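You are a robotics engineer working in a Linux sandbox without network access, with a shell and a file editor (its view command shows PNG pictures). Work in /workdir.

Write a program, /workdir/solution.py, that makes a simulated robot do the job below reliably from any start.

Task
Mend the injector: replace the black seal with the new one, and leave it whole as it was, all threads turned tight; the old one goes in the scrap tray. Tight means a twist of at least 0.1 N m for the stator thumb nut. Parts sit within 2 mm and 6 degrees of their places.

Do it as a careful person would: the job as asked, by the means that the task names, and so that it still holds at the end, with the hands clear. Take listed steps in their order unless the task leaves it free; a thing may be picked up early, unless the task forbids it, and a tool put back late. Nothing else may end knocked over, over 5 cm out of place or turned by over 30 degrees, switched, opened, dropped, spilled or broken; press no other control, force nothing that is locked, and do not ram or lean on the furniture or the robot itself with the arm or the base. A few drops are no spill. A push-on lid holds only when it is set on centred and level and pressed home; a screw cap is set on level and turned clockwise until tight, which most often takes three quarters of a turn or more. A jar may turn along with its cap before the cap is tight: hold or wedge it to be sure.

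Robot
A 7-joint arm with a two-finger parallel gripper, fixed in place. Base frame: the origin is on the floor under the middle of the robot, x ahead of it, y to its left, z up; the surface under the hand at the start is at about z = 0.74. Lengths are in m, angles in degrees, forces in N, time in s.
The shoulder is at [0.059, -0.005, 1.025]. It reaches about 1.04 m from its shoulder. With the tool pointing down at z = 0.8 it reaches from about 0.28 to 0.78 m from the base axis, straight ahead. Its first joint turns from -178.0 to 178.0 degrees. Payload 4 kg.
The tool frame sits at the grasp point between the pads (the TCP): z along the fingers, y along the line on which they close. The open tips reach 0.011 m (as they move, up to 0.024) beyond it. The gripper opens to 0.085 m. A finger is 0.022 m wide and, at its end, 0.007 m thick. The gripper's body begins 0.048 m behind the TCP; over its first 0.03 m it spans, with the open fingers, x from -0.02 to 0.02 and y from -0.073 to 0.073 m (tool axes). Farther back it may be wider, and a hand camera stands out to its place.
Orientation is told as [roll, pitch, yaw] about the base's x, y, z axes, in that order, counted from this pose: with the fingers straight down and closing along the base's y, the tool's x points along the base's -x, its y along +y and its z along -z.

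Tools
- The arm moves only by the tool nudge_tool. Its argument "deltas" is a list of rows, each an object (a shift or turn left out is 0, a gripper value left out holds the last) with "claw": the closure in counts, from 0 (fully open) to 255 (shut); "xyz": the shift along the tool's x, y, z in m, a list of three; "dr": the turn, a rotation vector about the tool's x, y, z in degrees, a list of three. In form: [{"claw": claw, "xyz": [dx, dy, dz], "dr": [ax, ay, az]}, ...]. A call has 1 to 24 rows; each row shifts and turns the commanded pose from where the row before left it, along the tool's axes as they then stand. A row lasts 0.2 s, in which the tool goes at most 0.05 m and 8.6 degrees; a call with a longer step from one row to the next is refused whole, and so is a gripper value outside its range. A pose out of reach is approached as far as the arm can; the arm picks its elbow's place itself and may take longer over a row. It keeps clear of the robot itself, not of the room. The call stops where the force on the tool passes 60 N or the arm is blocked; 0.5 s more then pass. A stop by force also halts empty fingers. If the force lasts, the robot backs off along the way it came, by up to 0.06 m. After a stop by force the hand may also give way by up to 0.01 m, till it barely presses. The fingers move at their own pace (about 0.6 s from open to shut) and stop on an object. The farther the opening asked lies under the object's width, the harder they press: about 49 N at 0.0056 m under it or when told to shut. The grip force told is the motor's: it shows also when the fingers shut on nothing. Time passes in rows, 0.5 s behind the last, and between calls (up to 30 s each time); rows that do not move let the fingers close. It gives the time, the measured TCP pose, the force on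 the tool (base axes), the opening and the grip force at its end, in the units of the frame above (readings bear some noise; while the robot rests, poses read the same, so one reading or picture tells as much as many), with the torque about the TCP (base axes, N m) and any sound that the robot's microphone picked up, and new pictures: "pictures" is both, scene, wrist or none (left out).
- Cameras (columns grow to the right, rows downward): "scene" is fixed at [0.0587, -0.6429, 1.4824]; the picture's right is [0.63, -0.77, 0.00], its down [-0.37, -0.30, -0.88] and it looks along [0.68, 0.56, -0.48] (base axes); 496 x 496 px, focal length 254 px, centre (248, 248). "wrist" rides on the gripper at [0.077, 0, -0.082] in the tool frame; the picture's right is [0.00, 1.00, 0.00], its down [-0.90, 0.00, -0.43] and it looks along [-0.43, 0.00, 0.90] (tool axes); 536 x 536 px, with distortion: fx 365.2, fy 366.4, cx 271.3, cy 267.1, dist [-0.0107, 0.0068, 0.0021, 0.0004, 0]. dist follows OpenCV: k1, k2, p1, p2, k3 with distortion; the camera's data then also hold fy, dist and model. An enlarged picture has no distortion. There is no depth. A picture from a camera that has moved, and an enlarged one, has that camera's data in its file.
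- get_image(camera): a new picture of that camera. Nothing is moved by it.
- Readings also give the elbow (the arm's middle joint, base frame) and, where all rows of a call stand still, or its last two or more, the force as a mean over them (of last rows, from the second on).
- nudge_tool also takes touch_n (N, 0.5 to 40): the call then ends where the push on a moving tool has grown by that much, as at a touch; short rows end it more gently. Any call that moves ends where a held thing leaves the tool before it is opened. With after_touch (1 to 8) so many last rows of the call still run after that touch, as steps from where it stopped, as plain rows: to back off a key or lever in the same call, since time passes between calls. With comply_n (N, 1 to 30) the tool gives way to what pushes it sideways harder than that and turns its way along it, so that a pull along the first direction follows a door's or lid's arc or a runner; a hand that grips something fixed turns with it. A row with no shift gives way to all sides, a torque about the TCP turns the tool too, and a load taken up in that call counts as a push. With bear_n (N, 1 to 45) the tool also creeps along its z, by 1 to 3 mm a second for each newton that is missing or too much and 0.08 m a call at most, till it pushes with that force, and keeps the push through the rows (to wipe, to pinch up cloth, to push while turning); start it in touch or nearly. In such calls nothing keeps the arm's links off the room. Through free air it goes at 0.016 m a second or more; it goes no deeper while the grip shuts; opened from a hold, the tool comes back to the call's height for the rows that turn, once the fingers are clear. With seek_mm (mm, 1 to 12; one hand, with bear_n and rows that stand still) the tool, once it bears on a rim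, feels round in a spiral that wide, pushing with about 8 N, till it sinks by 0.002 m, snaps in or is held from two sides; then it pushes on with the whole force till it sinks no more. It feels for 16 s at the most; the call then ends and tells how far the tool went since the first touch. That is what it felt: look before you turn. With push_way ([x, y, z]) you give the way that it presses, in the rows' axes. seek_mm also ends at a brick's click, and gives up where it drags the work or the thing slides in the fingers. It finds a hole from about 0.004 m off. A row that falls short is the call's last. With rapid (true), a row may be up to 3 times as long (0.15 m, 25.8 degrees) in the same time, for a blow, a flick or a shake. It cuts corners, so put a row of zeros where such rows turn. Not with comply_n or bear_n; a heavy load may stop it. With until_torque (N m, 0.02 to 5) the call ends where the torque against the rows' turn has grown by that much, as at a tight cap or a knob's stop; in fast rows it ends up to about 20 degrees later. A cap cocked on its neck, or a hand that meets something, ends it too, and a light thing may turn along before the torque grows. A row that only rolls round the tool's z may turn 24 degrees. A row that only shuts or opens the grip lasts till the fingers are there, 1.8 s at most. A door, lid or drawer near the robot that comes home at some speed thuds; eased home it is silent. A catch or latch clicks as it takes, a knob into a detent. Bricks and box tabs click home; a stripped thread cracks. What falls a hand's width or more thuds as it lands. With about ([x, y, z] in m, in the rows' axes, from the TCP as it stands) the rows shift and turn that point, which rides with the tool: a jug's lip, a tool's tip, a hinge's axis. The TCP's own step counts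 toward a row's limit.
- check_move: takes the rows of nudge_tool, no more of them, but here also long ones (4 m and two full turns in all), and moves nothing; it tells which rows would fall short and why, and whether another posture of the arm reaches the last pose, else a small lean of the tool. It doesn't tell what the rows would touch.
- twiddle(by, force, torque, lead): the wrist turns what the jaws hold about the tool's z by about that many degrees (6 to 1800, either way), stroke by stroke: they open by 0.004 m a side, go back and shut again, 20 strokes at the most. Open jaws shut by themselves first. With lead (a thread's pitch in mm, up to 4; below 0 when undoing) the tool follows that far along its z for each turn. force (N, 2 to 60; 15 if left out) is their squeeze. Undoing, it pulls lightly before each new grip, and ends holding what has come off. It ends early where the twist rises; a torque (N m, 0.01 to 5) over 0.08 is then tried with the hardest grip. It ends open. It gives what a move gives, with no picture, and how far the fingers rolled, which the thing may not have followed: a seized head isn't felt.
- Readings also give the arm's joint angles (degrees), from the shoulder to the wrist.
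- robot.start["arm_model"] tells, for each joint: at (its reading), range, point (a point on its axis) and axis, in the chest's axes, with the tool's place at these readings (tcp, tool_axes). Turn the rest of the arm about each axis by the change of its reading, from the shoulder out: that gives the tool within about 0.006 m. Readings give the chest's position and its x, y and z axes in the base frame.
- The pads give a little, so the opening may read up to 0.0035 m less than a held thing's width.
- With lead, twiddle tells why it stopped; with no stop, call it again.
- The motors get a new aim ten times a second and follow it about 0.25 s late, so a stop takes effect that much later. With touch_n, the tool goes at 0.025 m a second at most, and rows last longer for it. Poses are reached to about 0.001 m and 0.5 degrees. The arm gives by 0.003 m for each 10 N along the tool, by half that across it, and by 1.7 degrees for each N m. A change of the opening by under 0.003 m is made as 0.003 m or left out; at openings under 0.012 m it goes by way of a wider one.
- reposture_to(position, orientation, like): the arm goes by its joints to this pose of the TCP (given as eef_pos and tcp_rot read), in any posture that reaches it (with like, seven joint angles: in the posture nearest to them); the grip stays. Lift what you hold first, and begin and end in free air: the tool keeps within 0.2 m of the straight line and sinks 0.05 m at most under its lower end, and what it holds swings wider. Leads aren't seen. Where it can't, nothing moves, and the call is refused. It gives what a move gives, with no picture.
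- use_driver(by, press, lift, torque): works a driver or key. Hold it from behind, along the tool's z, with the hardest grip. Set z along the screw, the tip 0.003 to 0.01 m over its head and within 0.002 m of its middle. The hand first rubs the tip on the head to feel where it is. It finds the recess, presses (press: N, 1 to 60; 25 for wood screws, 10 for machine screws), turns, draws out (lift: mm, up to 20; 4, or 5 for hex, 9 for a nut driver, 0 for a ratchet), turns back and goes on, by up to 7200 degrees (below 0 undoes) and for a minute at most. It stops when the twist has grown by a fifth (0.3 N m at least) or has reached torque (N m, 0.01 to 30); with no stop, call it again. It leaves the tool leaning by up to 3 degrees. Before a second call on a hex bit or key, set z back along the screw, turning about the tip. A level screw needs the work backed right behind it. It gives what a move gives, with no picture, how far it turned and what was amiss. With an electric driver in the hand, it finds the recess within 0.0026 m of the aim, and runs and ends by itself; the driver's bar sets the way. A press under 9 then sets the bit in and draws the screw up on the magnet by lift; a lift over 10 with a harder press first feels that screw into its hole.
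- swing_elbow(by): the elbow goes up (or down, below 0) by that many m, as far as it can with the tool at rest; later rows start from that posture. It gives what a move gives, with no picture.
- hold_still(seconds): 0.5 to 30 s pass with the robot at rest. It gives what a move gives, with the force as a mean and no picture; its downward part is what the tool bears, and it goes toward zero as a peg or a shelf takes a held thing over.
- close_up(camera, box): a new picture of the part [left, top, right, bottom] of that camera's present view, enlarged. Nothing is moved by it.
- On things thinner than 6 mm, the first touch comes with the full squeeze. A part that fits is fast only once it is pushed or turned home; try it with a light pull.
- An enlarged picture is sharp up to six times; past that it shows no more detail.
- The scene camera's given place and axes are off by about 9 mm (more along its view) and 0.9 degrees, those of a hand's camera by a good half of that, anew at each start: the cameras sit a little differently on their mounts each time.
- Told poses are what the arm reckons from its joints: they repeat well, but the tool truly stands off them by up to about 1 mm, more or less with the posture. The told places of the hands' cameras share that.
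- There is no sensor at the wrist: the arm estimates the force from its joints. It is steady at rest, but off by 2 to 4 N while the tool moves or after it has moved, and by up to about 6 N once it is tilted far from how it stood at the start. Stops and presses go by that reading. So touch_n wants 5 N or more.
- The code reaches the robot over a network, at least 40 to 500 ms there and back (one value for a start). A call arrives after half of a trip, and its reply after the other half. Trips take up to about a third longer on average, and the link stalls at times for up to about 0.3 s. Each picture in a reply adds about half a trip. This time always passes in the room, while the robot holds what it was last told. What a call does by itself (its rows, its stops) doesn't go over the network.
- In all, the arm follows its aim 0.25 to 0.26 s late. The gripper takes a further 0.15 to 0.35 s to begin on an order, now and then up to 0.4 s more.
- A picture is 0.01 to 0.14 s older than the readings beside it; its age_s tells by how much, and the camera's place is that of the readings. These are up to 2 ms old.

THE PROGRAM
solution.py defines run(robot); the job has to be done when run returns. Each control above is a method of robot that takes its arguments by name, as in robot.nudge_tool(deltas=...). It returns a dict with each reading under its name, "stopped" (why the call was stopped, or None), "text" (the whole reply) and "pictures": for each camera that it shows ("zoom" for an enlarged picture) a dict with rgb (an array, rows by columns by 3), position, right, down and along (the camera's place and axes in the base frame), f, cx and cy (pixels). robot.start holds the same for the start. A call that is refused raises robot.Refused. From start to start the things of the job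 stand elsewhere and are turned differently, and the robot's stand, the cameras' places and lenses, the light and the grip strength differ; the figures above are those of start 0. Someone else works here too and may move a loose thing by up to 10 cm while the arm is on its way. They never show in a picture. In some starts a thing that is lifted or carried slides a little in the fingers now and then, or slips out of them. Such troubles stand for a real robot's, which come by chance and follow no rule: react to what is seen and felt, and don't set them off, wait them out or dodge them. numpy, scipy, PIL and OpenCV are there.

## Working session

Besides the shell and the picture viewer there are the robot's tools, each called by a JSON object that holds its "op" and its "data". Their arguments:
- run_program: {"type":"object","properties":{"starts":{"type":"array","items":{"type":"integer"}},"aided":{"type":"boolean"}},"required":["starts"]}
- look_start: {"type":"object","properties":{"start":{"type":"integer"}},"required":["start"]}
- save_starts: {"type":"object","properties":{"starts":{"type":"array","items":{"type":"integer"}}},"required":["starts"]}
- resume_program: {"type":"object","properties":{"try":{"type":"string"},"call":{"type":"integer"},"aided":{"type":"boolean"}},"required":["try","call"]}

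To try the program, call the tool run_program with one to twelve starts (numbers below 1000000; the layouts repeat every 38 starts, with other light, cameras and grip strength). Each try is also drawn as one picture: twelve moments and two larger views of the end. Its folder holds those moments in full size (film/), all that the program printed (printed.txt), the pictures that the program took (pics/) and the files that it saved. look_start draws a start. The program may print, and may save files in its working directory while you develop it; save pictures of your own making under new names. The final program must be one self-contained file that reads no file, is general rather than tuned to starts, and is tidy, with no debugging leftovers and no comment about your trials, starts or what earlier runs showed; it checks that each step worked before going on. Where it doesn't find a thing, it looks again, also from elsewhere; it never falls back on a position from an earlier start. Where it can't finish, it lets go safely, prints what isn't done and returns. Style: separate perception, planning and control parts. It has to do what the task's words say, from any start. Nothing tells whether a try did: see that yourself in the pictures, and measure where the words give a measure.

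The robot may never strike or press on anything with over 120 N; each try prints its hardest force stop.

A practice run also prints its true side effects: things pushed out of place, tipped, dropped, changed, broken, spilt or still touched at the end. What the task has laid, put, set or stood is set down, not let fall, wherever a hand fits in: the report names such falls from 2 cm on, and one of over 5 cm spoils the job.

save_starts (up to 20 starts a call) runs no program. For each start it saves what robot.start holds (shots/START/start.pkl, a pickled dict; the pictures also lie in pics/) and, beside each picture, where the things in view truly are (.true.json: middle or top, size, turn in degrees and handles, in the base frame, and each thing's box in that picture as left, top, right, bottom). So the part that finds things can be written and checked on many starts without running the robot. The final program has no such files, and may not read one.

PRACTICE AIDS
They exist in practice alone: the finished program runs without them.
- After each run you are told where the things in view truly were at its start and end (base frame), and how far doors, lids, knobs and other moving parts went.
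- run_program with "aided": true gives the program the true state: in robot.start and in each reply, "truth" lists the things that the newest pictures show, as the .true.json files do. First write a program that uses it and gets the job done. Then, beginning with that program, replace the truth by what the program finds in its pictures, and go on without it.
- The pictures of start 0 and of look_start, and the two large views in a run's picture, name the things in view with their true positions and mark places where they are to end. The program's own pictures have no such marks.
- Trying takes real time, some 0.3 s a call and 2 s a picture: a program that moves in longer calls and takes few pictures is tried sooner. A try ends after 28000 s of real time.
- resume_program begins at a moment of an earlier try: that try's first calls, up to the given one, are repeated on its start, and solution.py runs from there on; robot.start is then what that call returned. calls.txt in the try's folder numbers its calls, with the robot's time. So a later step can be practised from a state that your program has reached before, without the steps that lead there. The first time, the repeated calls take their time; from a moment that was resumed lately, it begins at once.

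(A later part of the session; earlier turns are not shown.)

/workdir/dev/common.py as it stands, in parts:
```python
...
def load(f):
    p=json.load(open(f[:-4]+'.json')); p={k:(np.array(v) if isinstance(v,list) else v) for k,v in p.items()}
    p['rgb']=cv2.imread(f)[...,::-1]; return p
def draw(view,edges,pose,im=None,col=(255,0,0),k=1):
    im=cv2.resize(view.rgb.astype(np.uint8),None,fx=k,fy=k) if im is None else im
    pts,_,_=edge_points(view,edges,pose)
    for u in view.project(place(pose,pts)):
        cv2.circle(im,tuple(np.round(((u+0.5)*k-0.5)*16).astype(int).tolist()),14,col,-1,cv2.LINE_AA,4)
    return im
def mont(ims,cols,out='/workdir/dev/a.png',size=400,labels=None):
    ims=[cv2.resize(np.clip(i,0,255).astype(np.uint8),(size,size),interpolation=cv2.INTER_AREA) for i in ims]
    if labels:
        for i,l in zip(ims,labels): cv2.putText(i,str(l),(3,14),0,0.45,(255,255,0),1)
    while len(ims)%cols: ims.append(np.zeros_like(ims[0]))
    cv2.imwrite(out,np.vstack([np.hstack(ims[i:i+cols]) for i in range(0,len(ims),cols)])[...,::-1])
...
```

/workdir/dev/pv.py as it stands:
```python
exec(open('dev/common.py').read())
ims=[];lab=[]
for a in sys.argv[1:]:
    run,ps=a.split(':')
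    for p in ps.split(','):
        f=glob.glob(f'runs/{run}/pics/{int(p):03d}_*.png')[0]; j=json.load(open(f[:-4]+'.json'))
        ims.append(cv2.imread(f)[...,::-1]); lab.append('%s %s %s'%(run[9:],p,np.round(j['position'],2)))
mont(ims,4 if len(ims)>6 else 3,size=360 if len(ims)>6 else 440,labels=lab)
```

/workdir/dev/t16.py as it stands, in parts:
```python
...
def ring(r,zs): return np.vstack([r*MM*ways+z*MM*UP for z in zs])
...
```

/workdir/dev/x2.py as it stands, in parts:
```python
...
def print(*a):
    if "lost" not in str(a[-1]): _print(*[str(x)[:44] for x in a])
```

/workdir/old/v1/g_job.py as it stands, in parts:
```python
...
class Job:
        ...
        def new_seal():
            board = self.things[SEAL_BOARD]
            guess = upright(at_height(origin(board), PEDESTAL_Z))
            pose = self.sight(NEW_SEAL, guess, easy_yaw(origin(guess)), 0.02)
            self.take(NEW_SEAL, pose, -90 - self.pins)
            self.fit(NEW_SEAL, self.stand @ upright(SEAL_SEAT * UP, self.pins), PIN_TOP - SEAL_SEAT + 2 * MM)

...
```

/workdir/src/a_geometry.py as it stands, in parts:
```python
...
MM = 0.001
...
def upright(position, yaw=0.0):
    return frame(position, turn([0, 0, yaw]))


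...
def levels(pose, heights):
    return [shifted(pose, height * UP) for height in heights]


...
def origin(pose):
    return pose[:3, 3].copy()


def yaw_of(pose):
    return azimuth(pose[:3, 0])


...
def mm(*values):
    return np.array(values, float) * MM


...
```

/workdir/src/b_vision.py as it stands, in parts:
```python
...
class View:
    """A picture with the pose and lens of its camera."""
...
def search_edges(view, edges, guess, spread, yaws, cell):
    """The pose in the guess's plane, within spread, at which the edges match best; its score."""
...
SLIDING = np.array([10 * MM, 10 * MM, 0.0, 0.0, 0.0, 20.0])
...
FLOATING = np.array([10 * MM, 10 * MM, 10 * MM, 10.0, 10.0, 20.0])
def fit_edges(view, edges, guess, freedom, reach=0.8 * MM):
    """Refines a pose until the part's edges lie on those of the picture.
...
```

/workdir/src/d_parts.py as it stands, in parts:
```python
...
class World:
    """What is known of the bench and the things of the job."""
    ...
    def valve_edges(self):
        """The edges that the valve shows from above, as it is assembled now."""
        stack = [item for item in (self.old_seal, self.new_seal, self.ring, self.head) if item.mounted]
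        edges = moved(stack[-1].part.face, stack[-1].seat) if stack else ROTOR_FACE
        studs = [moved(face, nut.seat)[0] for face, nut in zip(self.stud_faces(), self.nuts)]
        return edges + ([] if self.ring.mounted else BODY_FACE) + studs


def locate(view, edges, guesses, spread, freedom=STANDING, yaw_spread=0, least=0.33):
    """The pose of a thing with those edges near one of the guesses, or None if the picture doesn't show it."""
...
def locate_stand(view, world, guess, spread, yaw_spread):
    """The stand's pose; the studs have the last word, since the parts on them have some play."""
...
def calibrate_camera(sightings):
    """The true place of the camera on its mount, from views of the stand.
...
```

{"op": "run_program", "data": {"starts": [112,113,114,115,116,117,118,119,120,121,122,123]}}

```text
start 112: the program ran to its end; ended at 975 s after 388 calls; force stops 0; side effects: none; picture: runs/032_start112/film.png
truly, at the start (base frame, m): valve stand middle [0.71, 0.267, 0.791], turned -2.0 degrees; new seal middle [0.416, 0.423, 0.759], turned -47.0 degrees; stator ring middle [0.71, 0.267, 0.811], turned -2.0 degrees; stator head middle [0.71, 0.267, 0.827], turned -2.0 degrees; stator thumb nut middle [0.689, 0.268, 0.846], turned -2.0 degrees; stator thumb nut middle [0.731, 0.266, 0.846], turned -2.0 degrees; scrap top [0.538, 0.334, 0.744], turned 115.0 degrees; seal board middle [0.416, 0.423, 0.747], turned -47.0 degrees; scrap tray middle [0.538, 0.334, 0.754], turned 115.0 degrees
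truly, at the end (base frame, m): valve stand middle [0.71, 0.267, 0.791], turned -2.0 degrees; stator ring middle [0.71, 0.267, 0.811], turned -4.0 degrees; stator head middle [0.71, 0.267, 0.827], turned -3.0 degrees; stator thumb nut middle [0.689, 0.268, 0.846], turned -158.0 degrees; stator thumb nut middle [0.731, 0.266, 0.846], turned -132.0 degrees; black seal middle [0.541, 0.341, 0.748], turned 37.0 degrees; scrap top [0.539, 0.334, 0.744], turned 115.0 degrees; scrap tray middle [0.539, 0.334, 0.754], turned 115.0 degrees; seal board middle [0.416, 0.423, 0.747], turned -47.0 degrees
The injector is mended.

start 113: the program ran to its end; ended at 949 s after 396 calls; force stops 0; side effects: none; picture: runs/032_start113/film.png
truly, at the start (base frame, m): valve stand middle [0.147, 0.397, 0.791], turned -22.0 degrees; new seal middle [-0.175, 0.573, 0.759], turned -4.0 degrees; stator ring middle [0.147, 0.397, 0.811], turned -22.0 degrees; stator head middle [0.147, 0.397, 0.827], turned -22.0 degrees; stator thumb nut middle [0.127, 0.405, 0.846], turned -22.0 degrees; stator thumb nut middle [0.166, 0.389, 0.846], turned -22.0 degrees; scrap top [0.008, 0.538, 0.744], turned 5.0 degrees; seal board middle [-0.175, 0.573, 0.747], turned -4.0 degrees; scrap tray middle [0.008, 0.538, 0.754], turned 5.0 degrees
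truly, at the end (base frame, m): valve stand middle [0.146, 0.397, 0.791], turned -21.0 degrees; stator ring middle [0.146, 0.397, 0.811], turned -22.0 degrees; stator head middle [0.146, 0.397, 0.827], turned -20.0 degrees; stator thumb nut middle [0.127, 0.404, 0.846], turned 154.0 degrees; stator thumb nut middle [0.166, 0.389, 0.846], turned -168.0 degrees; black seal middle [0.009, 0.539, 0.748], turned -85.0 degrees; scrap top [0.008, 0.538, 0.744], turned 5.0 degrees; scrap tray middle [0.008, 0.538, 0.754], turned 5.0 degrees
The injector is mended.

start 114: the program ran to its end; ended at 1031 s after 407 calls; force stops 0; side effects: none; picture: runs/032_start114/film.png
truly, at the start (base frame, m): valve stand middle [0.618, -0.107, 0.791], turned -52.0 degrees; new seal middle [0.553, 0.235, 0.759], turned -76.0 degrees; stator ring middle [0.618, -0.107, 0.811], turned -52.0 degrees; stator head middle [0.618, -0.107, 0.827], turned -52.0 degrees; stator thumb nut middle [0.605, -0.091, 0.846], turned -52.0 degrees; scrap top [0.534, 0.093, 0.744], turned -164.0 degrees; seal board middle [0.553, 0.235, 0.747], turned -76.0 degrees; scrap tray middle [0.534, 0.093, 0.754], turned -164.0 degrees
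truly, at the end (base frame, m): valve stand middle [0.618, -0.108, 0.791], turned -52.0 degrees; stator ring middle [0.619, -0.108, 0.811], turned -52.0 degrees; stator head middle [0.619, -0.108, 0.827], turned -52.0 degrees; stator thumb nut middle [0.606, -0.091, 0.846], turned 160.0 degrees; stator thumb nut middle [0.631, -0.124, 0.846], turned 165.0 degrees; black seal middle [0.539, 0.091, 0.748], turned 12.0 degrees; scrap top [0.534, 0.093, 0.744], turned -164.0 degrees; scrap tray middle [0.534, 0.093, 0.754], turned -164.0 degrees; seal board middle [0.553, 0.235, 0.747], turned -76.0 degrees
Trouble: the stator head is not where it was
The injector is mended.

start 115: the program ran to its end; ended at 901 s after 387 calls; force stops 0; side effects: none; picture: runs/032_start115/film.png
truly, at the start (base frame, m): valve stand middle [0.194, 0.611, 0.791], turned -46.0 degrees; new seal middle [-0.155, 0.527, 0.759], turned 12.0 degrees; stator head middle [0.194, 0.611, 0.827], turned -46.0 degrees; scrap top [-0.005, 0.557, 0.744], turned 118.0 degrees
truly, at the end (base frame, m): valve stand middle [0.194, 0.612, 0.791], turned -46.0 degrees; stator head middle [0.193, 0.611, 0.827], turned -46.0 degrees; stator thumb nut middle [0.179, 0.626, 0.846], turned 147.0 degrees; stator thumb nut middle [0.209, 0.597, 0.846], turned 154.0 degrees; black seal middle [-0.003, 0.558, 0.748], turned -84.0 degrees; scrap top [-0.006, 0.557, 0.744], turned 118.0 degrees; scrap tray middle [-0.006, 0.557, 0.754], turned 118.0 degrees; seal board middle [-0.155, 0.527, 0.747], turned 12.0 degrees
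The injector is mended.

start 116: the program ran to its end; ended at 888 s after 423 calls; force stops 0; side effects: none; picture: runs/032_start116/film.png
truly, at the start (base frame, m): valve stand middle [0.626, 0.189, 0.791], turned -50.0 degrees; new seal middle [0.365, 0.547, 0.759], turned -39.0 degrees; stator ring middle [0.626, 0.189, 0.811], turned -50.0 degrees; stator head middle [0.626, 0.189, 0.827], turned -50.0 degrees; stator thumb nut middle [0.613, 0.205, 0.846], turned -50.0 degrees; stator thumb nut middle [0.639, 0.173, 0.846], turned -50.0 degrees; scrap top [0.531, 0.405, 0.744], turned 179.0 degrees; scrap tray middle [0.531, 0.405, 0.754], turned 179.0 degrees; seal board middle [0.365, 0.547, 0.747], turned -39.0 degrees
truly, at the end (base frame, m): valve stand middle [0.626, 0.189, 0.791], turned -50.0 degrees; stator ring middle [0.626, 0.189, 0.811], turned -50.0 degrees; stator head middle [0.626, 0.189, 0.827], turned -50.0 degrees; stator thumb nut middle [0.613, 0.205, 0.846], turned 135.0 degrees; stator thumb nut middle [0.639, 0.173, 0.846], turned 155.0 degrees; black seal middle [0.524, 0.409, 0.748], turned 41.0 degrees; scrap top [0.531, 0.406, 0.744], turned 179.0 degrees; scrap tray middle [0.531, 0.406, 0.754], turned 179.0 degrees
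The injector is mended.

start 117: the program ran to its end; ended at 1104 s after 390 calls; force stops 0; side effects: none; picture: runs/032_start117/film.png
truly, at the start (base frame, m): valve stand middle [0.494, 0.333, 0.791], turned -88.0 degrees; new seal middle [0.26, 0.568, 0.759], turned -41.0 degrees; stator ring middle [0.494, 0.333, 0.811], turned -88.0 degrees; stator head middle [0.494, 0.333, 0.827], turned -88.0 degrees; stator thumb nut middle [0.493, 0.354, 0.846], turned -88.0 degrees; stator thumb nut middle [0.494, 0.312, 0.846], turned -88.0 degrees; scrap top [0.412, 0.502, 0.744], turned -37.0 degrees; seal board middle [0.26, 0.568, 0.747], turned -41.0 degrees; scrap tray middle [0.412, 0.502, 0.754], turned -37.0 degrees
truly, at the end (base frame, m): valve stand middle [0.494, 0.332, 0.791], turned -88.0 degrees; stator ring middle [0.494, 0.332, 0.811], turned -88.0 degrees; stator head middle [0.494, 0.332, 0.827], turned -87.0 degrees; stator thumb nut middle [0.493, 0.353, 0.846], turned 101.0 degrees; stator thumb nut middle [0.495, 0.311, 0.846], turned 118.0 degrees; black seal middle [0.417, 0.506, 0.748], turned -125.0 degrees; scrap top [0.412, 0.503, 0.744], turned -37.0 degrees; scrap tray middle [0.412, 0.503, 0.754], turned -37.0 degrees; seal board middle [0.26, 0.568, 0.747], turned -41.0 degrees
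Trouble: a part slipped from the fingers
The injector is mended.

start 118: the program ran to its end; ended at 1113 s after 414 calls; force stops 0; side effects: none; picture: runs/032_start118/film.png
truly, at the start (base frame, m): valve stand middle [0.226, 0.603, 0.791], turned -51.0 degrees; new seal middle [-0.134, 0.532, 0.759], turned -25.0 degrees; stator ring middle [0.226, 0.603, 0.811], turned -51.0 degrees; stator head middle [0.226, 0.603, 0.827], turned -51.0 degrees; stator thumb nut middle [0.213, 0.619, 0.846], turned -51.0 degrees; stator thumb nut middle [0.239, 0.587, 0.846], turned -51.0 degrees; scrap top [0.004, 0.503, 0.744], turned -3.0 degrees; scrap tray middle [0.004, 0.503, 0.754], turned -3.0 degrees
truly, at the end (base frame, m): valve stand middle [0.226, 0.603, 0.791], turned -51.0 degrees; stator ring middle [0.226, 0.603, 0.811], turned -52.0 degrees; stator head middle [0.226, 0.603, 0.827], turned -52.0 degrees; stator thumb nut middle [0.213, 0.619, 0.846], turned 145.0 degrees; stator thumb nut middle [0.239, 0.587, 0.846], turned 153.0 degrees; black seal middle [0.006, 0.515, 0.748], turned -84.0 degrees; scrap top [0.004, 0.503, 0.744], turned -3.0 degrees; scrap tray middle [0.004, 0.503, 0.754], turned -3.0 degrees; seal board middle [-0.134, 0.532, 0.747], turned -25.0 degrees
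Trouble: the valve had to be found again
The injector is mended.

start 119: the program ran to its end; ended at 1008 s after 400 calls; force stops 0; side effects: none; picture: runs/032_start119/film.png
truly, at the start (base frame, m): valve stand middle [0.597, 0.343, 0.791], turned -45.0 degrees; new seal middle [0.368, 0.605, 0.759], turned -7.0 degrees; stator ring middle [0.597, 0.343, 0.811], turned -45.0 degrees; stator head middle [0.597, 0.343, 0.827], turned -45.0 degrees; stator thumb nut middle [0.582, 0.358, 0.846], turned -45.0 degrees; stator thumb nut middle [0.611, 0.328, 0.846], turned -45.0 degrees; scrap top [0.49, 0.504, 0.744], turned -39.0 degrees
truly, at the end (base frame, m): valve stand middle [0.597, 0.343, 0.791], turned -45.0 degrees; stator ring middle [0.597, 0.343, 0.811], turned -45.0 degrees; stator head middle [0.597, 0.343, 0.827], turned -45.0 degrees; stator thumb nut middle [0.582, 0.358, 0.846], turned 150.0 degrees; stator thumb nut middle [0.611, 0.328, 0.846], turned 153.0 degrees; black seal middle [0.502, 0.511, 0.748], turned 49.0 degrees; scrap top [0.49, 0.504, 0.744], turned -39.0 degrees; scrap tray middle [0.49, 0.504, 0.754], turned -39.0 degrees
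The injector is mended.

start 120: the program ran to its end; ended at 1028 s after 484 calls; force stops 0; side effects: none; picture: runs/032_start120/film.png
truly, at the start (base frame, m): valve stand middle [0.518, 0.266, 0.791], turned -61.0 degrees; new seal middle [0.272, 0.52, 0.759], turned -45.0 degrees; stator ring middle [0.518, 0.266, 0.811], turned -61.0 degrees; stator head middle [0.518, 0.266, 0.827], turned -61.0 degrees; stator thumb nut middle [0.508, 0.284, 0.846], turned -61.0 degrees; stator thumb nut middle [0.529, 0.248, 0.846], turned -61.0 degrees; scrap top [0.47, 0.454, 0.744], turned 37.0 degrees; seal board middle [0.272, 0.52, 0.747], turned -45.0 degrees; scrap tray middle [0.47, 0.454, 0.754], turned 37.0 degrees
truly, at the end (base frame, m): valve stand middle [0.518, 0.266, 0.791], turned -61.0 degrees; stator ring middle [0.519, 0.266, 0.811], turned -62.0 degrees; stator head middle [0.519, 0.266, 0.827], turned -60.0 degrees; stator thumb nut middle [0.508, 0.284, 0.846], turned 128.0 degrees; stator thumb nut middle [0.529, 0.247, 0.846], turned 138.0 degrees; black seal middle [0.468, 0.453, 0.748], turned -132.0 degrees; scrap top [0.471, 0.455, 0.744], turned 37.0 degrees; scrap tray middle [0.471, 0.455, 0.754], turned 37.0 degrees; seal board middle [0.272, 0.52, 0.747], turned -45.0 degrees
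Trouble: the new seal did not go on
The injector is mended.

start 121: the program ran to its end; ended at 932 s after 387 calls; force stops 0; side effects: none; picture: runs/032_start121/film.png
truly, at the start (base frame, m): valve stand middle [0.607, 0.356, 0.791], turned -29.0 degrees; new seal middle [0.361, 0.495, 0.759], turned -43.0 degrees; stator ring middle [0.607, 0.356, 0.811], turned -29.0 degrees; stator head middle [0.607, 0.356, 0.827], turned -29.0 degrees; stator thumb nut middle [0.589, 0.366, 0.846], turned -29.0 degrees; scrap top [0.423, 0.384, 0.744], turned 61.0 degrees; scrap tray middle [0.423, 0.384, 0.754], turned 61.0 degrees; seal board middle [0.361, 0.495, 0.747], turned -43.0 degrees
truly, at the end (base frame, m): valve stand middle [0.607, 0.356, 0.791], turned -29.0 degrees; stator ring middle [0.608, 0.356, 0.811], turned -30.0 degrees; stator head middle [0.607, 0.356, 0.827], turned -29.0 degrees; stator thumb nut middle [0.589, 0.366, 0.846], turned 159.0 degrees; stator thumb nut middle [0.625, 0.346, 0.846], turned 165.0 degrees; black seal middle [0.423, 0.388, 0.748], turned 47.0 degrees; scrap top [0.424, 0.384, 0.744], turned 61.0 degrees; scrap tray middle [0.424, 0.384, 0.754], turned 61.0 degrees; seal board middle [0.361, 0.495, 0.747], turned -43.0 degrees
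The injector is mended.

start 122: the program ran to its end; ended at 1034 s after 410 calls; force stops 0; side effects: none; picture: runs/032_start122/film.png
truly, at the start (base frame, m): valve stand middle [0.587, 0.348, 0.791], turned -9.0 degrees; new seal middle [0.234, 0.569, 0.759], turned -35.0 degrees; stator ring middle [0.587, 0.348, 0.811], turned -9.0 degrees; stator head middle [0.587, 0.348, 0.827], turned -9.0 degrees; stator thumb nut middle [0.566, 0.351, 0.846], turned -9.0 degrees; stator thumb nut middle [0.607, 0.344, 0.846], turned -9.0 degrees; scrap top [0.363, 0.479, 0.744], turned -53.0 degrees
truly, at the end (base frame, m): valve stand middle [0.587, 0.348, 0.791], turned -9.0 degrees; stator ring middle [0.587, 0.348, 0.811], turned -9.0 degrees; stator head middle [0.587, 0.348, 0.827], turned -11.0 degrees; stator thumb nut middle [0.566, 0.351, 0.846], turned -165.0 degrees; stator thumb nut middle [0.607, 0.344, 0.846], turned -162.0 degrees; black seal middle [0.362, 0.482, 0.748], turned 58.0 degrees; scrap top [0.364, 0.48, 0.744], turned -53.0 degrees; scrap tray middle [0.364, 0.48, 0.754], turned -53.0 degrees
The injector is mended.

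start 123: the program ran to its end; ended at 893 s after 390 calls; force stops 0; side effects: none; picture: runs/032_start123/film.png
truly, at the start (base frame, m): valve stand middle [0.649, 0.239, 0.791], turned -84.0 degrees; new seal middle [0.436, 0.53, 0.759], turned -29.0 degrees; stator ring middle [0.649, 0.239, 0.811], turned -84.0 degrees; stator head middle [0.649, 0.239, 0.827], turned -84.0 degrees; stator thumb nut middle [0.647, 0.26, 0.846], turned -84.0 degrees; stator thumb nut middle [0.652, 0.218, 0.846], turned -84.0 degrees; scrap top [0.539, 0.454, 0.744], turned -128.0 degrees
truly, at the end (base frame, m): valve stand middle [0.649, 0.239, 0.791], turned -84.0 degrees; stator ring middle [0.65, 0.239, 0.811], turned -84.0 degrees; stator head middle [0.649, 0.239, 0.827], turned -84.0 degrees; stator thumb nut middle [0.647, 0.26, 0.846], turned 104.0 degrees; stator thumb nut middle [0.651, 0.218, 0.846], turned 116.0 degrees; black seal middle [0.536, 0.453, 0.748], turned -136.0 degrees; scrap top [0.539, 0.454, 0.744], turned -128.0 degrees; scrap tray middle [0.539, 0.454, 0.754], turned -128.0 degrees
The injector is mended.
```

View /workdir/runs/032_start115/film.png

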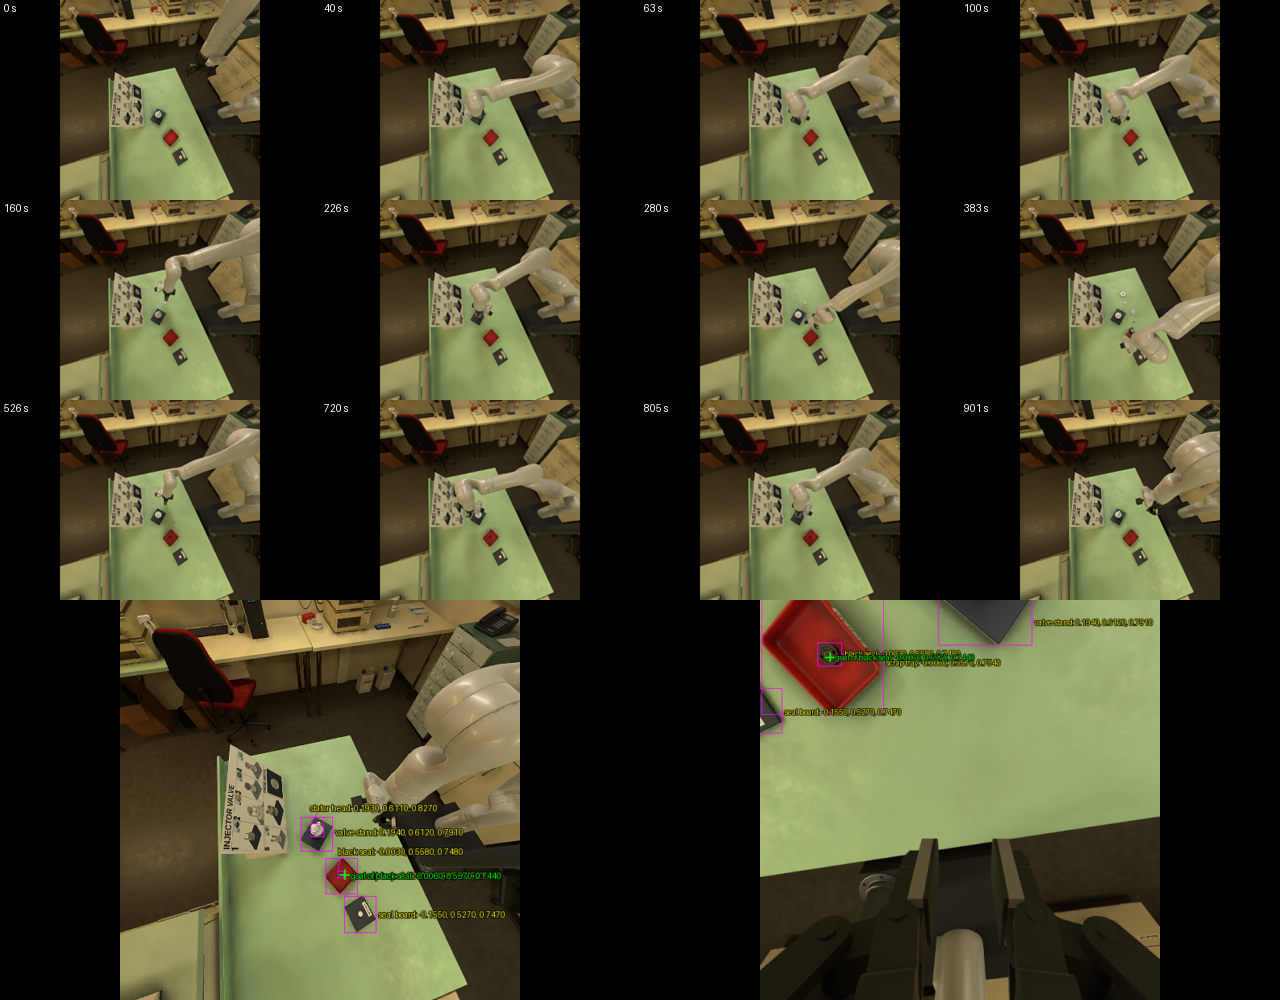

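```bash
cd /workdir; cat dev/cl.sh; for s in 114 117 118 120; do echo "== $s"; cat runs/032_start$s/printed.txt; bash dev/cl.sh 032_start$s; done; ls runs/032_start120; tail -12 runs/032_start120/calls.txt
```

```text
#!/bin/bash
# cl.sh run : picture calls and hold_still calls with picture numbers
python3 - $1 <<'P'
import sys,glob,os
run=sys.argv[1]; pics=sorted({int(os.path.basename(f).split('_')[0]) for f in glob.glob(f'/workdir/runs/{run}/pics/*.png')})[1:]
out=[]
for l in open(f'/workdir/runs/{run}/calls.txt'):
    n,t,_,c=l.split()[:4]
    if c in('close_up','get_image'): out.append('%s%d'%(c[0],pics.pop(0)))
    elif c=='hold_still': out.append('\n** call %s t%s'%(n,t))
    elif c in ('twiddle','reposture_to'): out.append(c[:2])
print(' '.join(out))
P
== 114
Trouble: the stator head is not where it was
The injector is mended.
re g4 g7 c9 c12 c14 c17 c19 c65 g67 c71 c81 c116 g118 c122 c131 c148 g150 c154 c162 c171 g173 c176 c185 c197 g199 c202 g211 c213 c217 c229 c231 c232 c236 c249 c251 c255 c273 c276 c277 c280 c293 c295 c299 
** call 256 t577.4 c303 g306 c307 c310 c313 c322 c324 c325 c328 c338 c340 c343 c353 c355 c356 c359 tw tw c397 c400 c409 c411 c412 c415 tw tw c445 tw tw 
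** call 404 t1024.3
== 117
Trouble: a part slipped from the fingers
The injector is mended.
re g4 g7 c9 c12 c14 c17 c19 c61 g63 c67 c76 c114 g116 c120 c129 c145 g147 
** call 117 t335.0 c155 c158 c171 g173 c177 c185 c195 g197 c200 c209 c219 g221 c224 g232 c235 c238 c247 c249 c250 c253 c261 c263 c267 c274 c276 c277 c280 c293 c295 c298 c313 c315 c316 c319 c330 c332 c335 c347 c350 c351 c354 tw tw tw c386 c389 c396 c399 c400 c403 tw tw tw c424 tw tw 
** call 387 t1098.1
== 118
Trouble: the valve had to be found again
The injector is mended.
re g4 g7 c9 c12 c14 c17 c19 c61 g63 c67 c76 c108 g110 c114 c122 c142 g144 c147 c156 c172 g174 c178 c186 c198 g200 c203 g212 c214 c218 c227 c229 c230 c234 c248 c250 c254 c272 c274 c275 c278 c293 c295 c298 c310 c313 g316 c318 
** call 275 t622.0 c322 c323 c326 c341 c343 c346 c353 c356 c357 c360 tw tw c396 c399 c411 c414 c415 c418 tw tw tw c448 tw tw 
** call 411 t1107.0
== 120
Trouble: the new seal did not go on
The injector is mended.
re g4 g7 g9 c12 c15 c17 c20 c22 c61 g63 c67 c76 c115 g117 c120 c129 c143 g145 c148 c157 c168 g170 c174 c182 c192 g194 c197 g207 c209 c212 c221 c223 c224 c227 c240 c252 c262 c274 c286 c298 
** call 264 t504.2 g308 c311 
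** call 277 t525.6 c321 c325 c333 c335 c336 c339 c348 c350 c353 c361 c363 c364 c368 c380 c382 c385 c393 c395 c396 c399 c410 c412 c416 c434 c436 c437 c440 tw tw c472 c475 c482 c484 c485 c488 tw tw c524 tw tw 
** call 481 t1022.5
calls.txt
film
film.png
pics
printed.txt
solution.py
473 987.4 s nudge_tool
474 989.5 s nudge_tool
475 990.4 s nudge_tool
476 991.3 s nudge_tool
477 993.2 s nudge_tool
478 1007.6 s twiddle
479 1019.2 s twiddle
480 1020.8 s nudge_tool
481 1022.5 s hold_still
482 1023.9 s nudge_tool
483 1025.8 s nudge_tool
484 1028.3 s nudge_tool
```

```bash
cd /workdir && python3 dev/pv.py 032_start120:223,224,227,240,298,311,335,339 032_start118:310,313,318,323 032_start114:298,299,303,307 2>&1 | tail -1 || true; python3 dev/pv.py 032_start120:223,224,227,240,298,311,335,339 032_start118:310,313,318,323 032_start114:299,303 032_start117:147,155
```

```text
IndexError: list index out of range
```

View /workdir/dev/a.png

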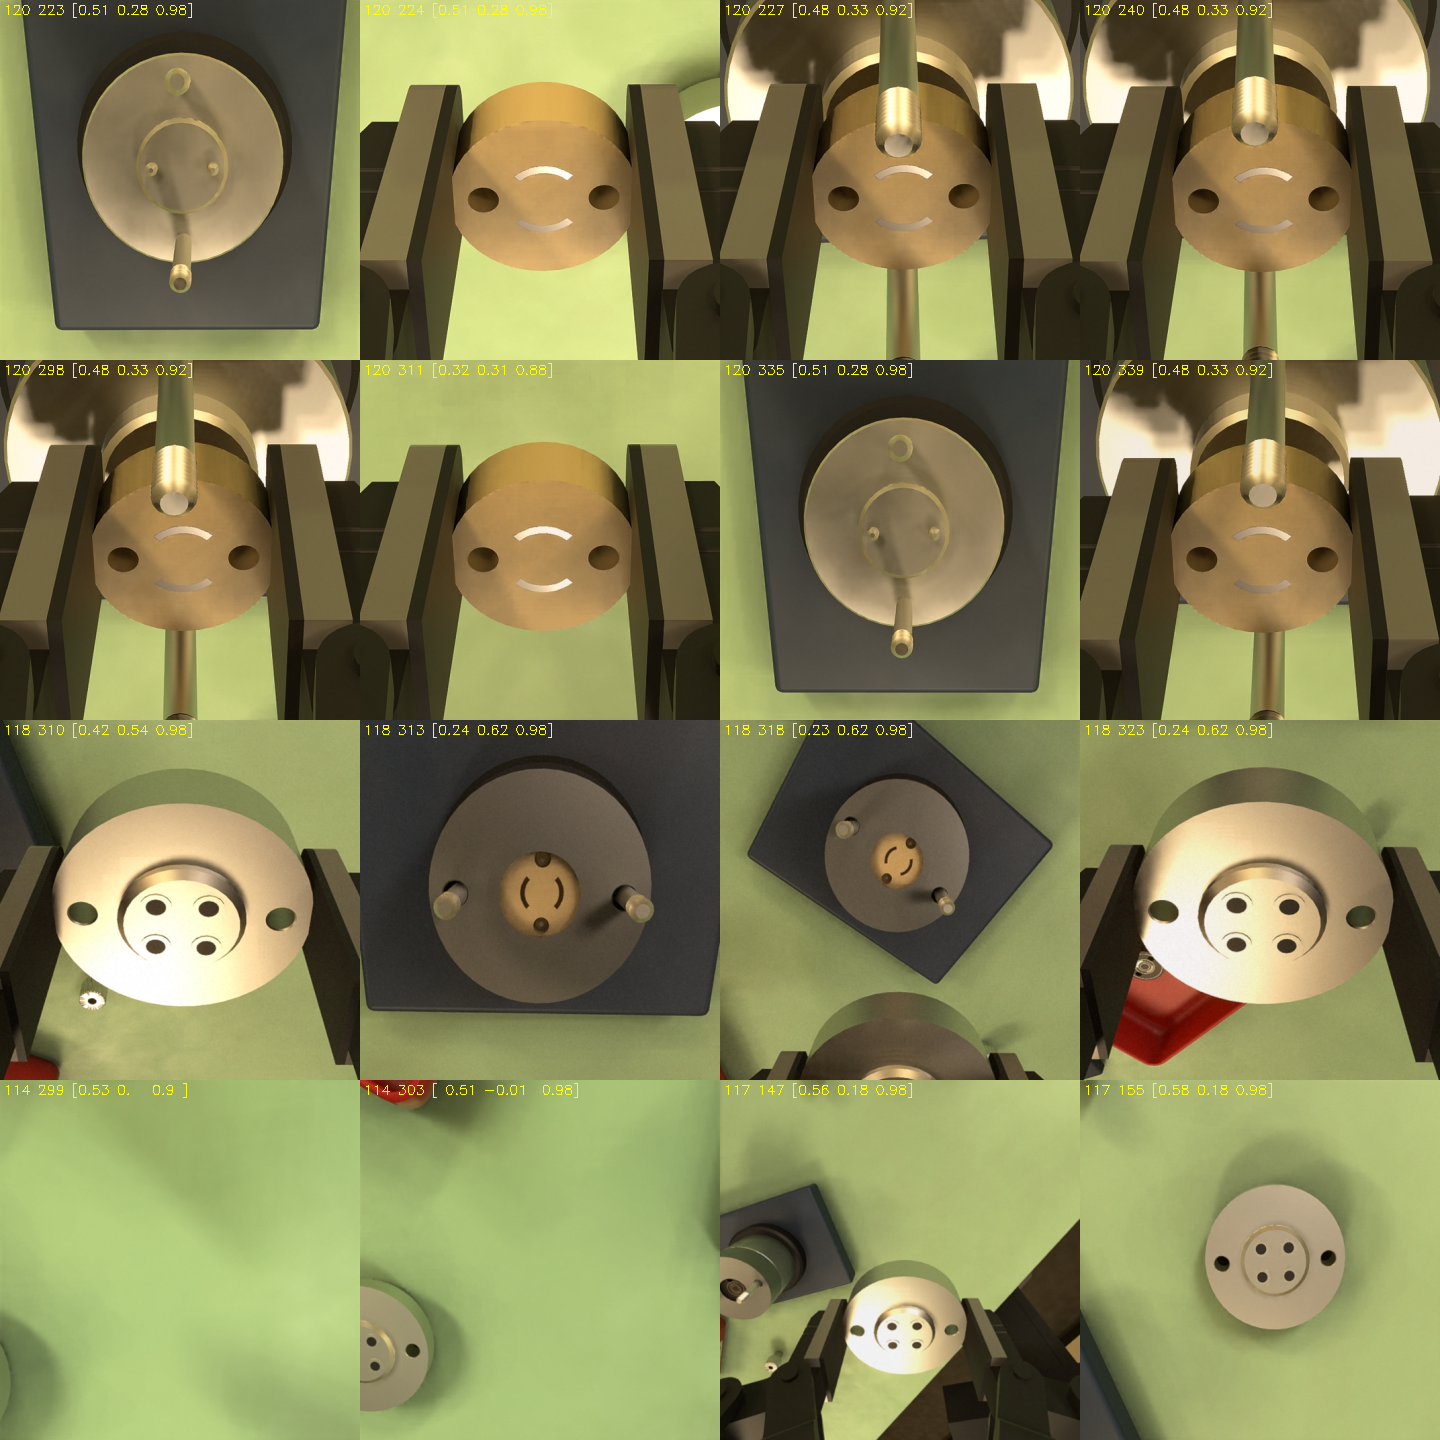

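```bash
cd /workdir && cat > dev/t32.py <<'E'
exec(open('dev/common.py').read())
def pic(run,n): return load(glob.glob(f'runs/{run}/pics/{n:03d}_*.png')[0])
def calib(run,ns,stand):
    w=World(); S=[]
    for n in ns:
        vw=View(pic(run,n)); st=locate(vw,w.valve_edges(),levels(stand,mm(-8,0,8)),0.02,FLOATING,9); S.append((vw,st))
    return calibrate_camera(S)
run='032_start120'
corr,stand,miss=calib(run,(15,17,20,22),upright([0.518,0.266,0.802],-61)); print(origin(corr)/MM,origin(stand),yaw_of(stand),miss)
w=World()
for i in w.items: i.mounted=False
ims=[]
for n in (223,335):
    vw=View(pic(run,n),corr)
    a=locate(vw,w.valve_edges(),stand,6*MM,SLIDING,6); b=locate_stand(vw,w,stand,6*MM,6)
    print(n,origin(a)/MM,yaw_of(a),origin(b)/MM,yaw_of(b))
    ims.append(draw(vw,w.valve_edges(),b,k=2))
run='032_start118'
corr,stand,miss=calib(run,(12,14,17,19),upright([0.226,0.603,0.802],-51)); print(origin(corr)/MM,origin(stand),yaw_of(stand),miss)
w.ring.mounted=w.new_seal.mounted=True
for n in (313,322):
    vw=View(pic(run,n),corr); E=w.valve_edges()
    p,s=search_edges(vw,E,stand,6*MM,np.arange(-6,6.1,3),0.25*MM); f=fit_edges(vw,E,p,SLIDING,0.8*MM); print(n,s,f.support,origin(f.pose)/MM,yaw_of(f.pose))
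    ims.append(draw(vw,E,f.pose,k=2))
mont(ims,2,size=700)
E
python3 dev/t32.py
```

```text
[ 3.156  1.172 -2.769] [0.519 0.265 0.802] -60.57480508277076 0.00016684821984336295
223 [518.559 265.14  801.949] -60.54170531045259 [518.551 265.118 801.949] -60.563811033962324
335 [518.494 264.8   801.949] -60.526506482487804 [518.477 264.765 801.949] -60.57610142178757
[-0.542 -0.064 10.931] [0.228 0.604 0.802] -50.924340678856375 0.0001636374965062748
313 0.7099060416221619 [0.32  0.24  0.582 1.   ] [227.599 603.979 802.133] -50.926607417888796
322 0.7010676860809326 [0.924 0.992 0.122 0.29 ] [227.183 604.598 802.133] -51.21741080676547
```

View /workdir/dev/a.png

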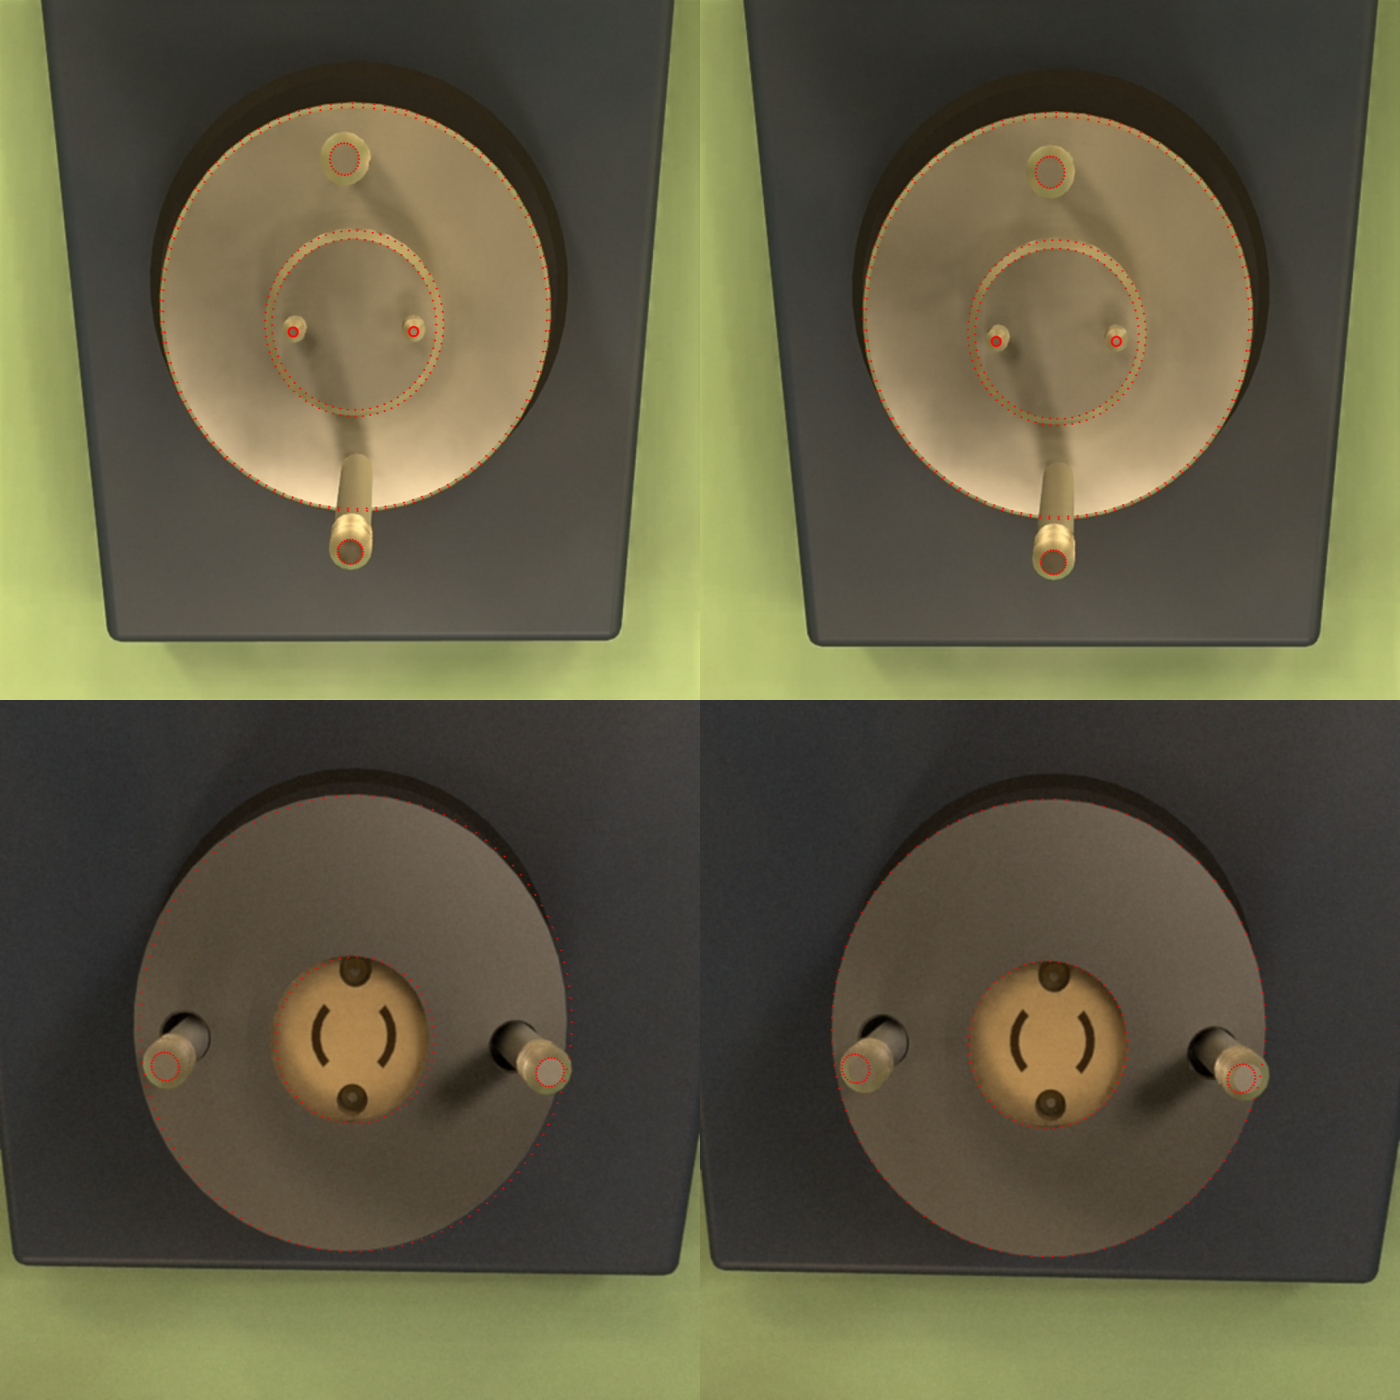

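```bash
cd /workdir && grep -h "insert new seal" runs/0[12]*/log.txt runs/03*/log.txt 2>/dev/null | sed -E 's/.*insert new seal//' | tail -50 | cut -c1-110; echo; grep -h "locate_stand see_valve" runs/0[123]*/log.txt | awk '{print $6, $7}' | sort | uniq -c | awk '$2=="NONE" || $3<0.76'
```

```text
 True held [ 0.27  0.05 20.05] lean 1.3 miss [0.12 0.23 1.6 ]
 True held [-0.55 -0.19 20.63] lean 5.4 miss [ 0.03 -0.37  0.34]
 True held [-0.05  0.22 21.75] lean 0.3 miss [-0.15 -0.06 -0.1 ]
 True held [ 0.45  0.08 20.44] lean 1.7 miss [ 0.4  -0.38  1.39]
 True held [ 0.05  0.05 20.56] lean 1.9 miss [-0.2  -0.68  0.33]
 True held [ 0.02 -0.   20.74] lean 1.7 miss [-0.36 -0.09  1.23]
 True held [ 0.38 -0.17 20.47] lean 1.3 miss [0.15 0.07 1.88]
 True held [-0.19  0.11 20.41] lean 0.2 miss [0.22 0.43 1.45]
 True held [ 0.33 -0.13 21.28] lean 5.0 miss [-0.21  0.04  0.43]
 True held [-0.57 -0.27 20.94] lean 1.9 miss [-0.6   0.02  0.91]
 True held [-0.15 -0.21 19.82] lean 0.4 miss [-0.49 -0.19  1.45]
 True held [ 0.3   0.27 19.6 ] lean 1.6 miss [-0.06 -0.65  2.21]
 True held [ 0.36 -0.08 19.93] lean 2.7 miss [0.32 0.34 1.93]
 True held [ 0.03 -0.28 20.66] lean 2.1 miss [-0.75 -0.02  0.83]
 True held [-0.02  0.38 21.02] lean 2.1 miss [0.37 0.35 0.47]
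 True held [-0.02 -0.23 19.96] lean 2.7 miss [0.45 0.58 2.28]
 True held [-0.45  0.1  20.02] lean 0.1 miss [0.08 0.05 1.37]
 False held [ 0.19  0.13 16.62] lean 0.3 miss [ 0.2  -1.49 10.09]
 True held [-0.05  0.13 23.66] lean 0.2 miss [0.17 0.47 0.65]
 True held [-1.13 -0.01 20.22] lean 1.7 miss [ 0.76 -0.39  1.82]
 True held [-0.14 -0.72 20.28] lean 1.7 miss [-1.08 -0.    1.33]
 True held [ 0.31 -0.29 20.95] lean 2.4 miss [-0.51 -0.06  1.07]
 True held [ 0.01  0.05 21.03] lean 0.5 miss [-0.43  0.59  0.77]
 True held [-0.35 -0.54 20.04] lean 1.8 miss [-1.26  0.45  1.8 ]
 True held [ 0.38 -0.67 20.78] lean 0.9 miss [-0.71 -0.26  1.75]
 True held [ 0.06 -0.22 20.42] lean 1.9 miss [-0.01  0.23  1.64]
 False held [ 0.55 -0.5  17.42] lean 0.5 miss [-0.37 -0.02 13.11]
 True held [-1.03  0.07 20.7 ] lean 1.4 miss [-0.04  0.2   2.03]
 False held [ 0.03  0.04 17.13] lean 0.1 miss [ 0.17  0.46 14.23]
 True held [ 0.26  0.09 24.52] lean 0.3 miss [0.27 0.08 0.44]
 True held [ 0.23  0.19 20.43] lean 2.6 miss [0.19 0.63 0.7 ]
 True held [-0.3  -0.41 20.81] lean 4.9 miss [-1.05  0.13  1.69]
 True held [ 0.09 -0.45 20.72] lean 0.3 miss [0.51 0.69 1.32]
 True held [-0.79 -0.08 20.99] lean 0.2 miss [-0.58  0.06  1.54]
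 True held [ 0.78 -0.34 24.74] lean 0.7 miss [ 1.02 -0.27  0.68]
 True held [-0.53 -0.13 24.58] lean 0.3 miss [ 0.46 -0.04  0.41]
 True held [ 0.24  0.01 21.51] lean 0.6 miss [ 0.08 -0.13  0.46]
 True held [ 0.05 -0.15 24.46] lean 0.2 miss [-0.09  0.51 -0.17]
 True held [-0.1  -0.35 24.78] lean 0.3 miss [0.46 0.58 0.55]
 True held [ 0.48 -0.36 20.41] lean 0.2 miss [-0.85  0.08  1.17]
 True held [ 0.37  0.14 21.11] lean 0.2 miss [ 0.64 -0.36  0.74]
 True held [-0.06 -0.06 25.05] lean 0.5 miss [-0.27  0.42 -0.05]
 True held [-0.55  0.1  20.41] lean 1.1 miss [0.28 0.25 1.93]
```

```bash
cd /workdir && grep -h "locate_stand see_valve" runs/0[123]*/log.txt | sed -E 's/.*see_valve //' | awk '{print $1, $2}' | sort | uniq -c | awk '$2=="NONE" || $3<0.74' | tr '\n' ';'; echo; grep -h "locate_stand see_valve" runs/0[123]*/log.txt | wc -l;  grep "locate_stand see_valve NONE" runs/0[123]*/log.txt | cut -c1-190 | head -20
```

```text
      2 NONE 0.65;      1 NONE 0.82;      1 ok 0.55;      2 ok 0.57;      1 ok 0.59;      1 ok 0.6;      1 ok 0.61;      5 ok 0.62;      1 ok 0.63;      2 ok 0.64;      9 ok 0.65;      4 ok 0.66;      1 ok 0.67;      4 ok 0.68;      2 ok 0.69;      1 ok 0.7;      2 ok 0.71;      5 ok 0.72;      4 ok 0.73;
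485
runs/017_start92/log.txt:c219 p38 t488 r851       locate_stand see_valve NONE 0.82 [0.36 0.36 0.43 0.38 0.87 0.94 0.25] d [-0.13 -0.05  0.  ] yaw -0.8 tilt 0.0
runs/018_start4/log.txt:c211 p43 t471 r835       locate_stand see_valve NONE 0.65 [0.49 0.06 0.5  1.  ] d [0.03 0.18 0.  ] yaw -0.0 tilt 0.0
runs/018_start4/log.txt:c220 p46 t483 r851       locate_stand see_valve NONE 0.65 [0.45 0.07 0.56 1.  ] d [-0.    0.13  0.  ] yaw 0.0 tilt 0.0
```

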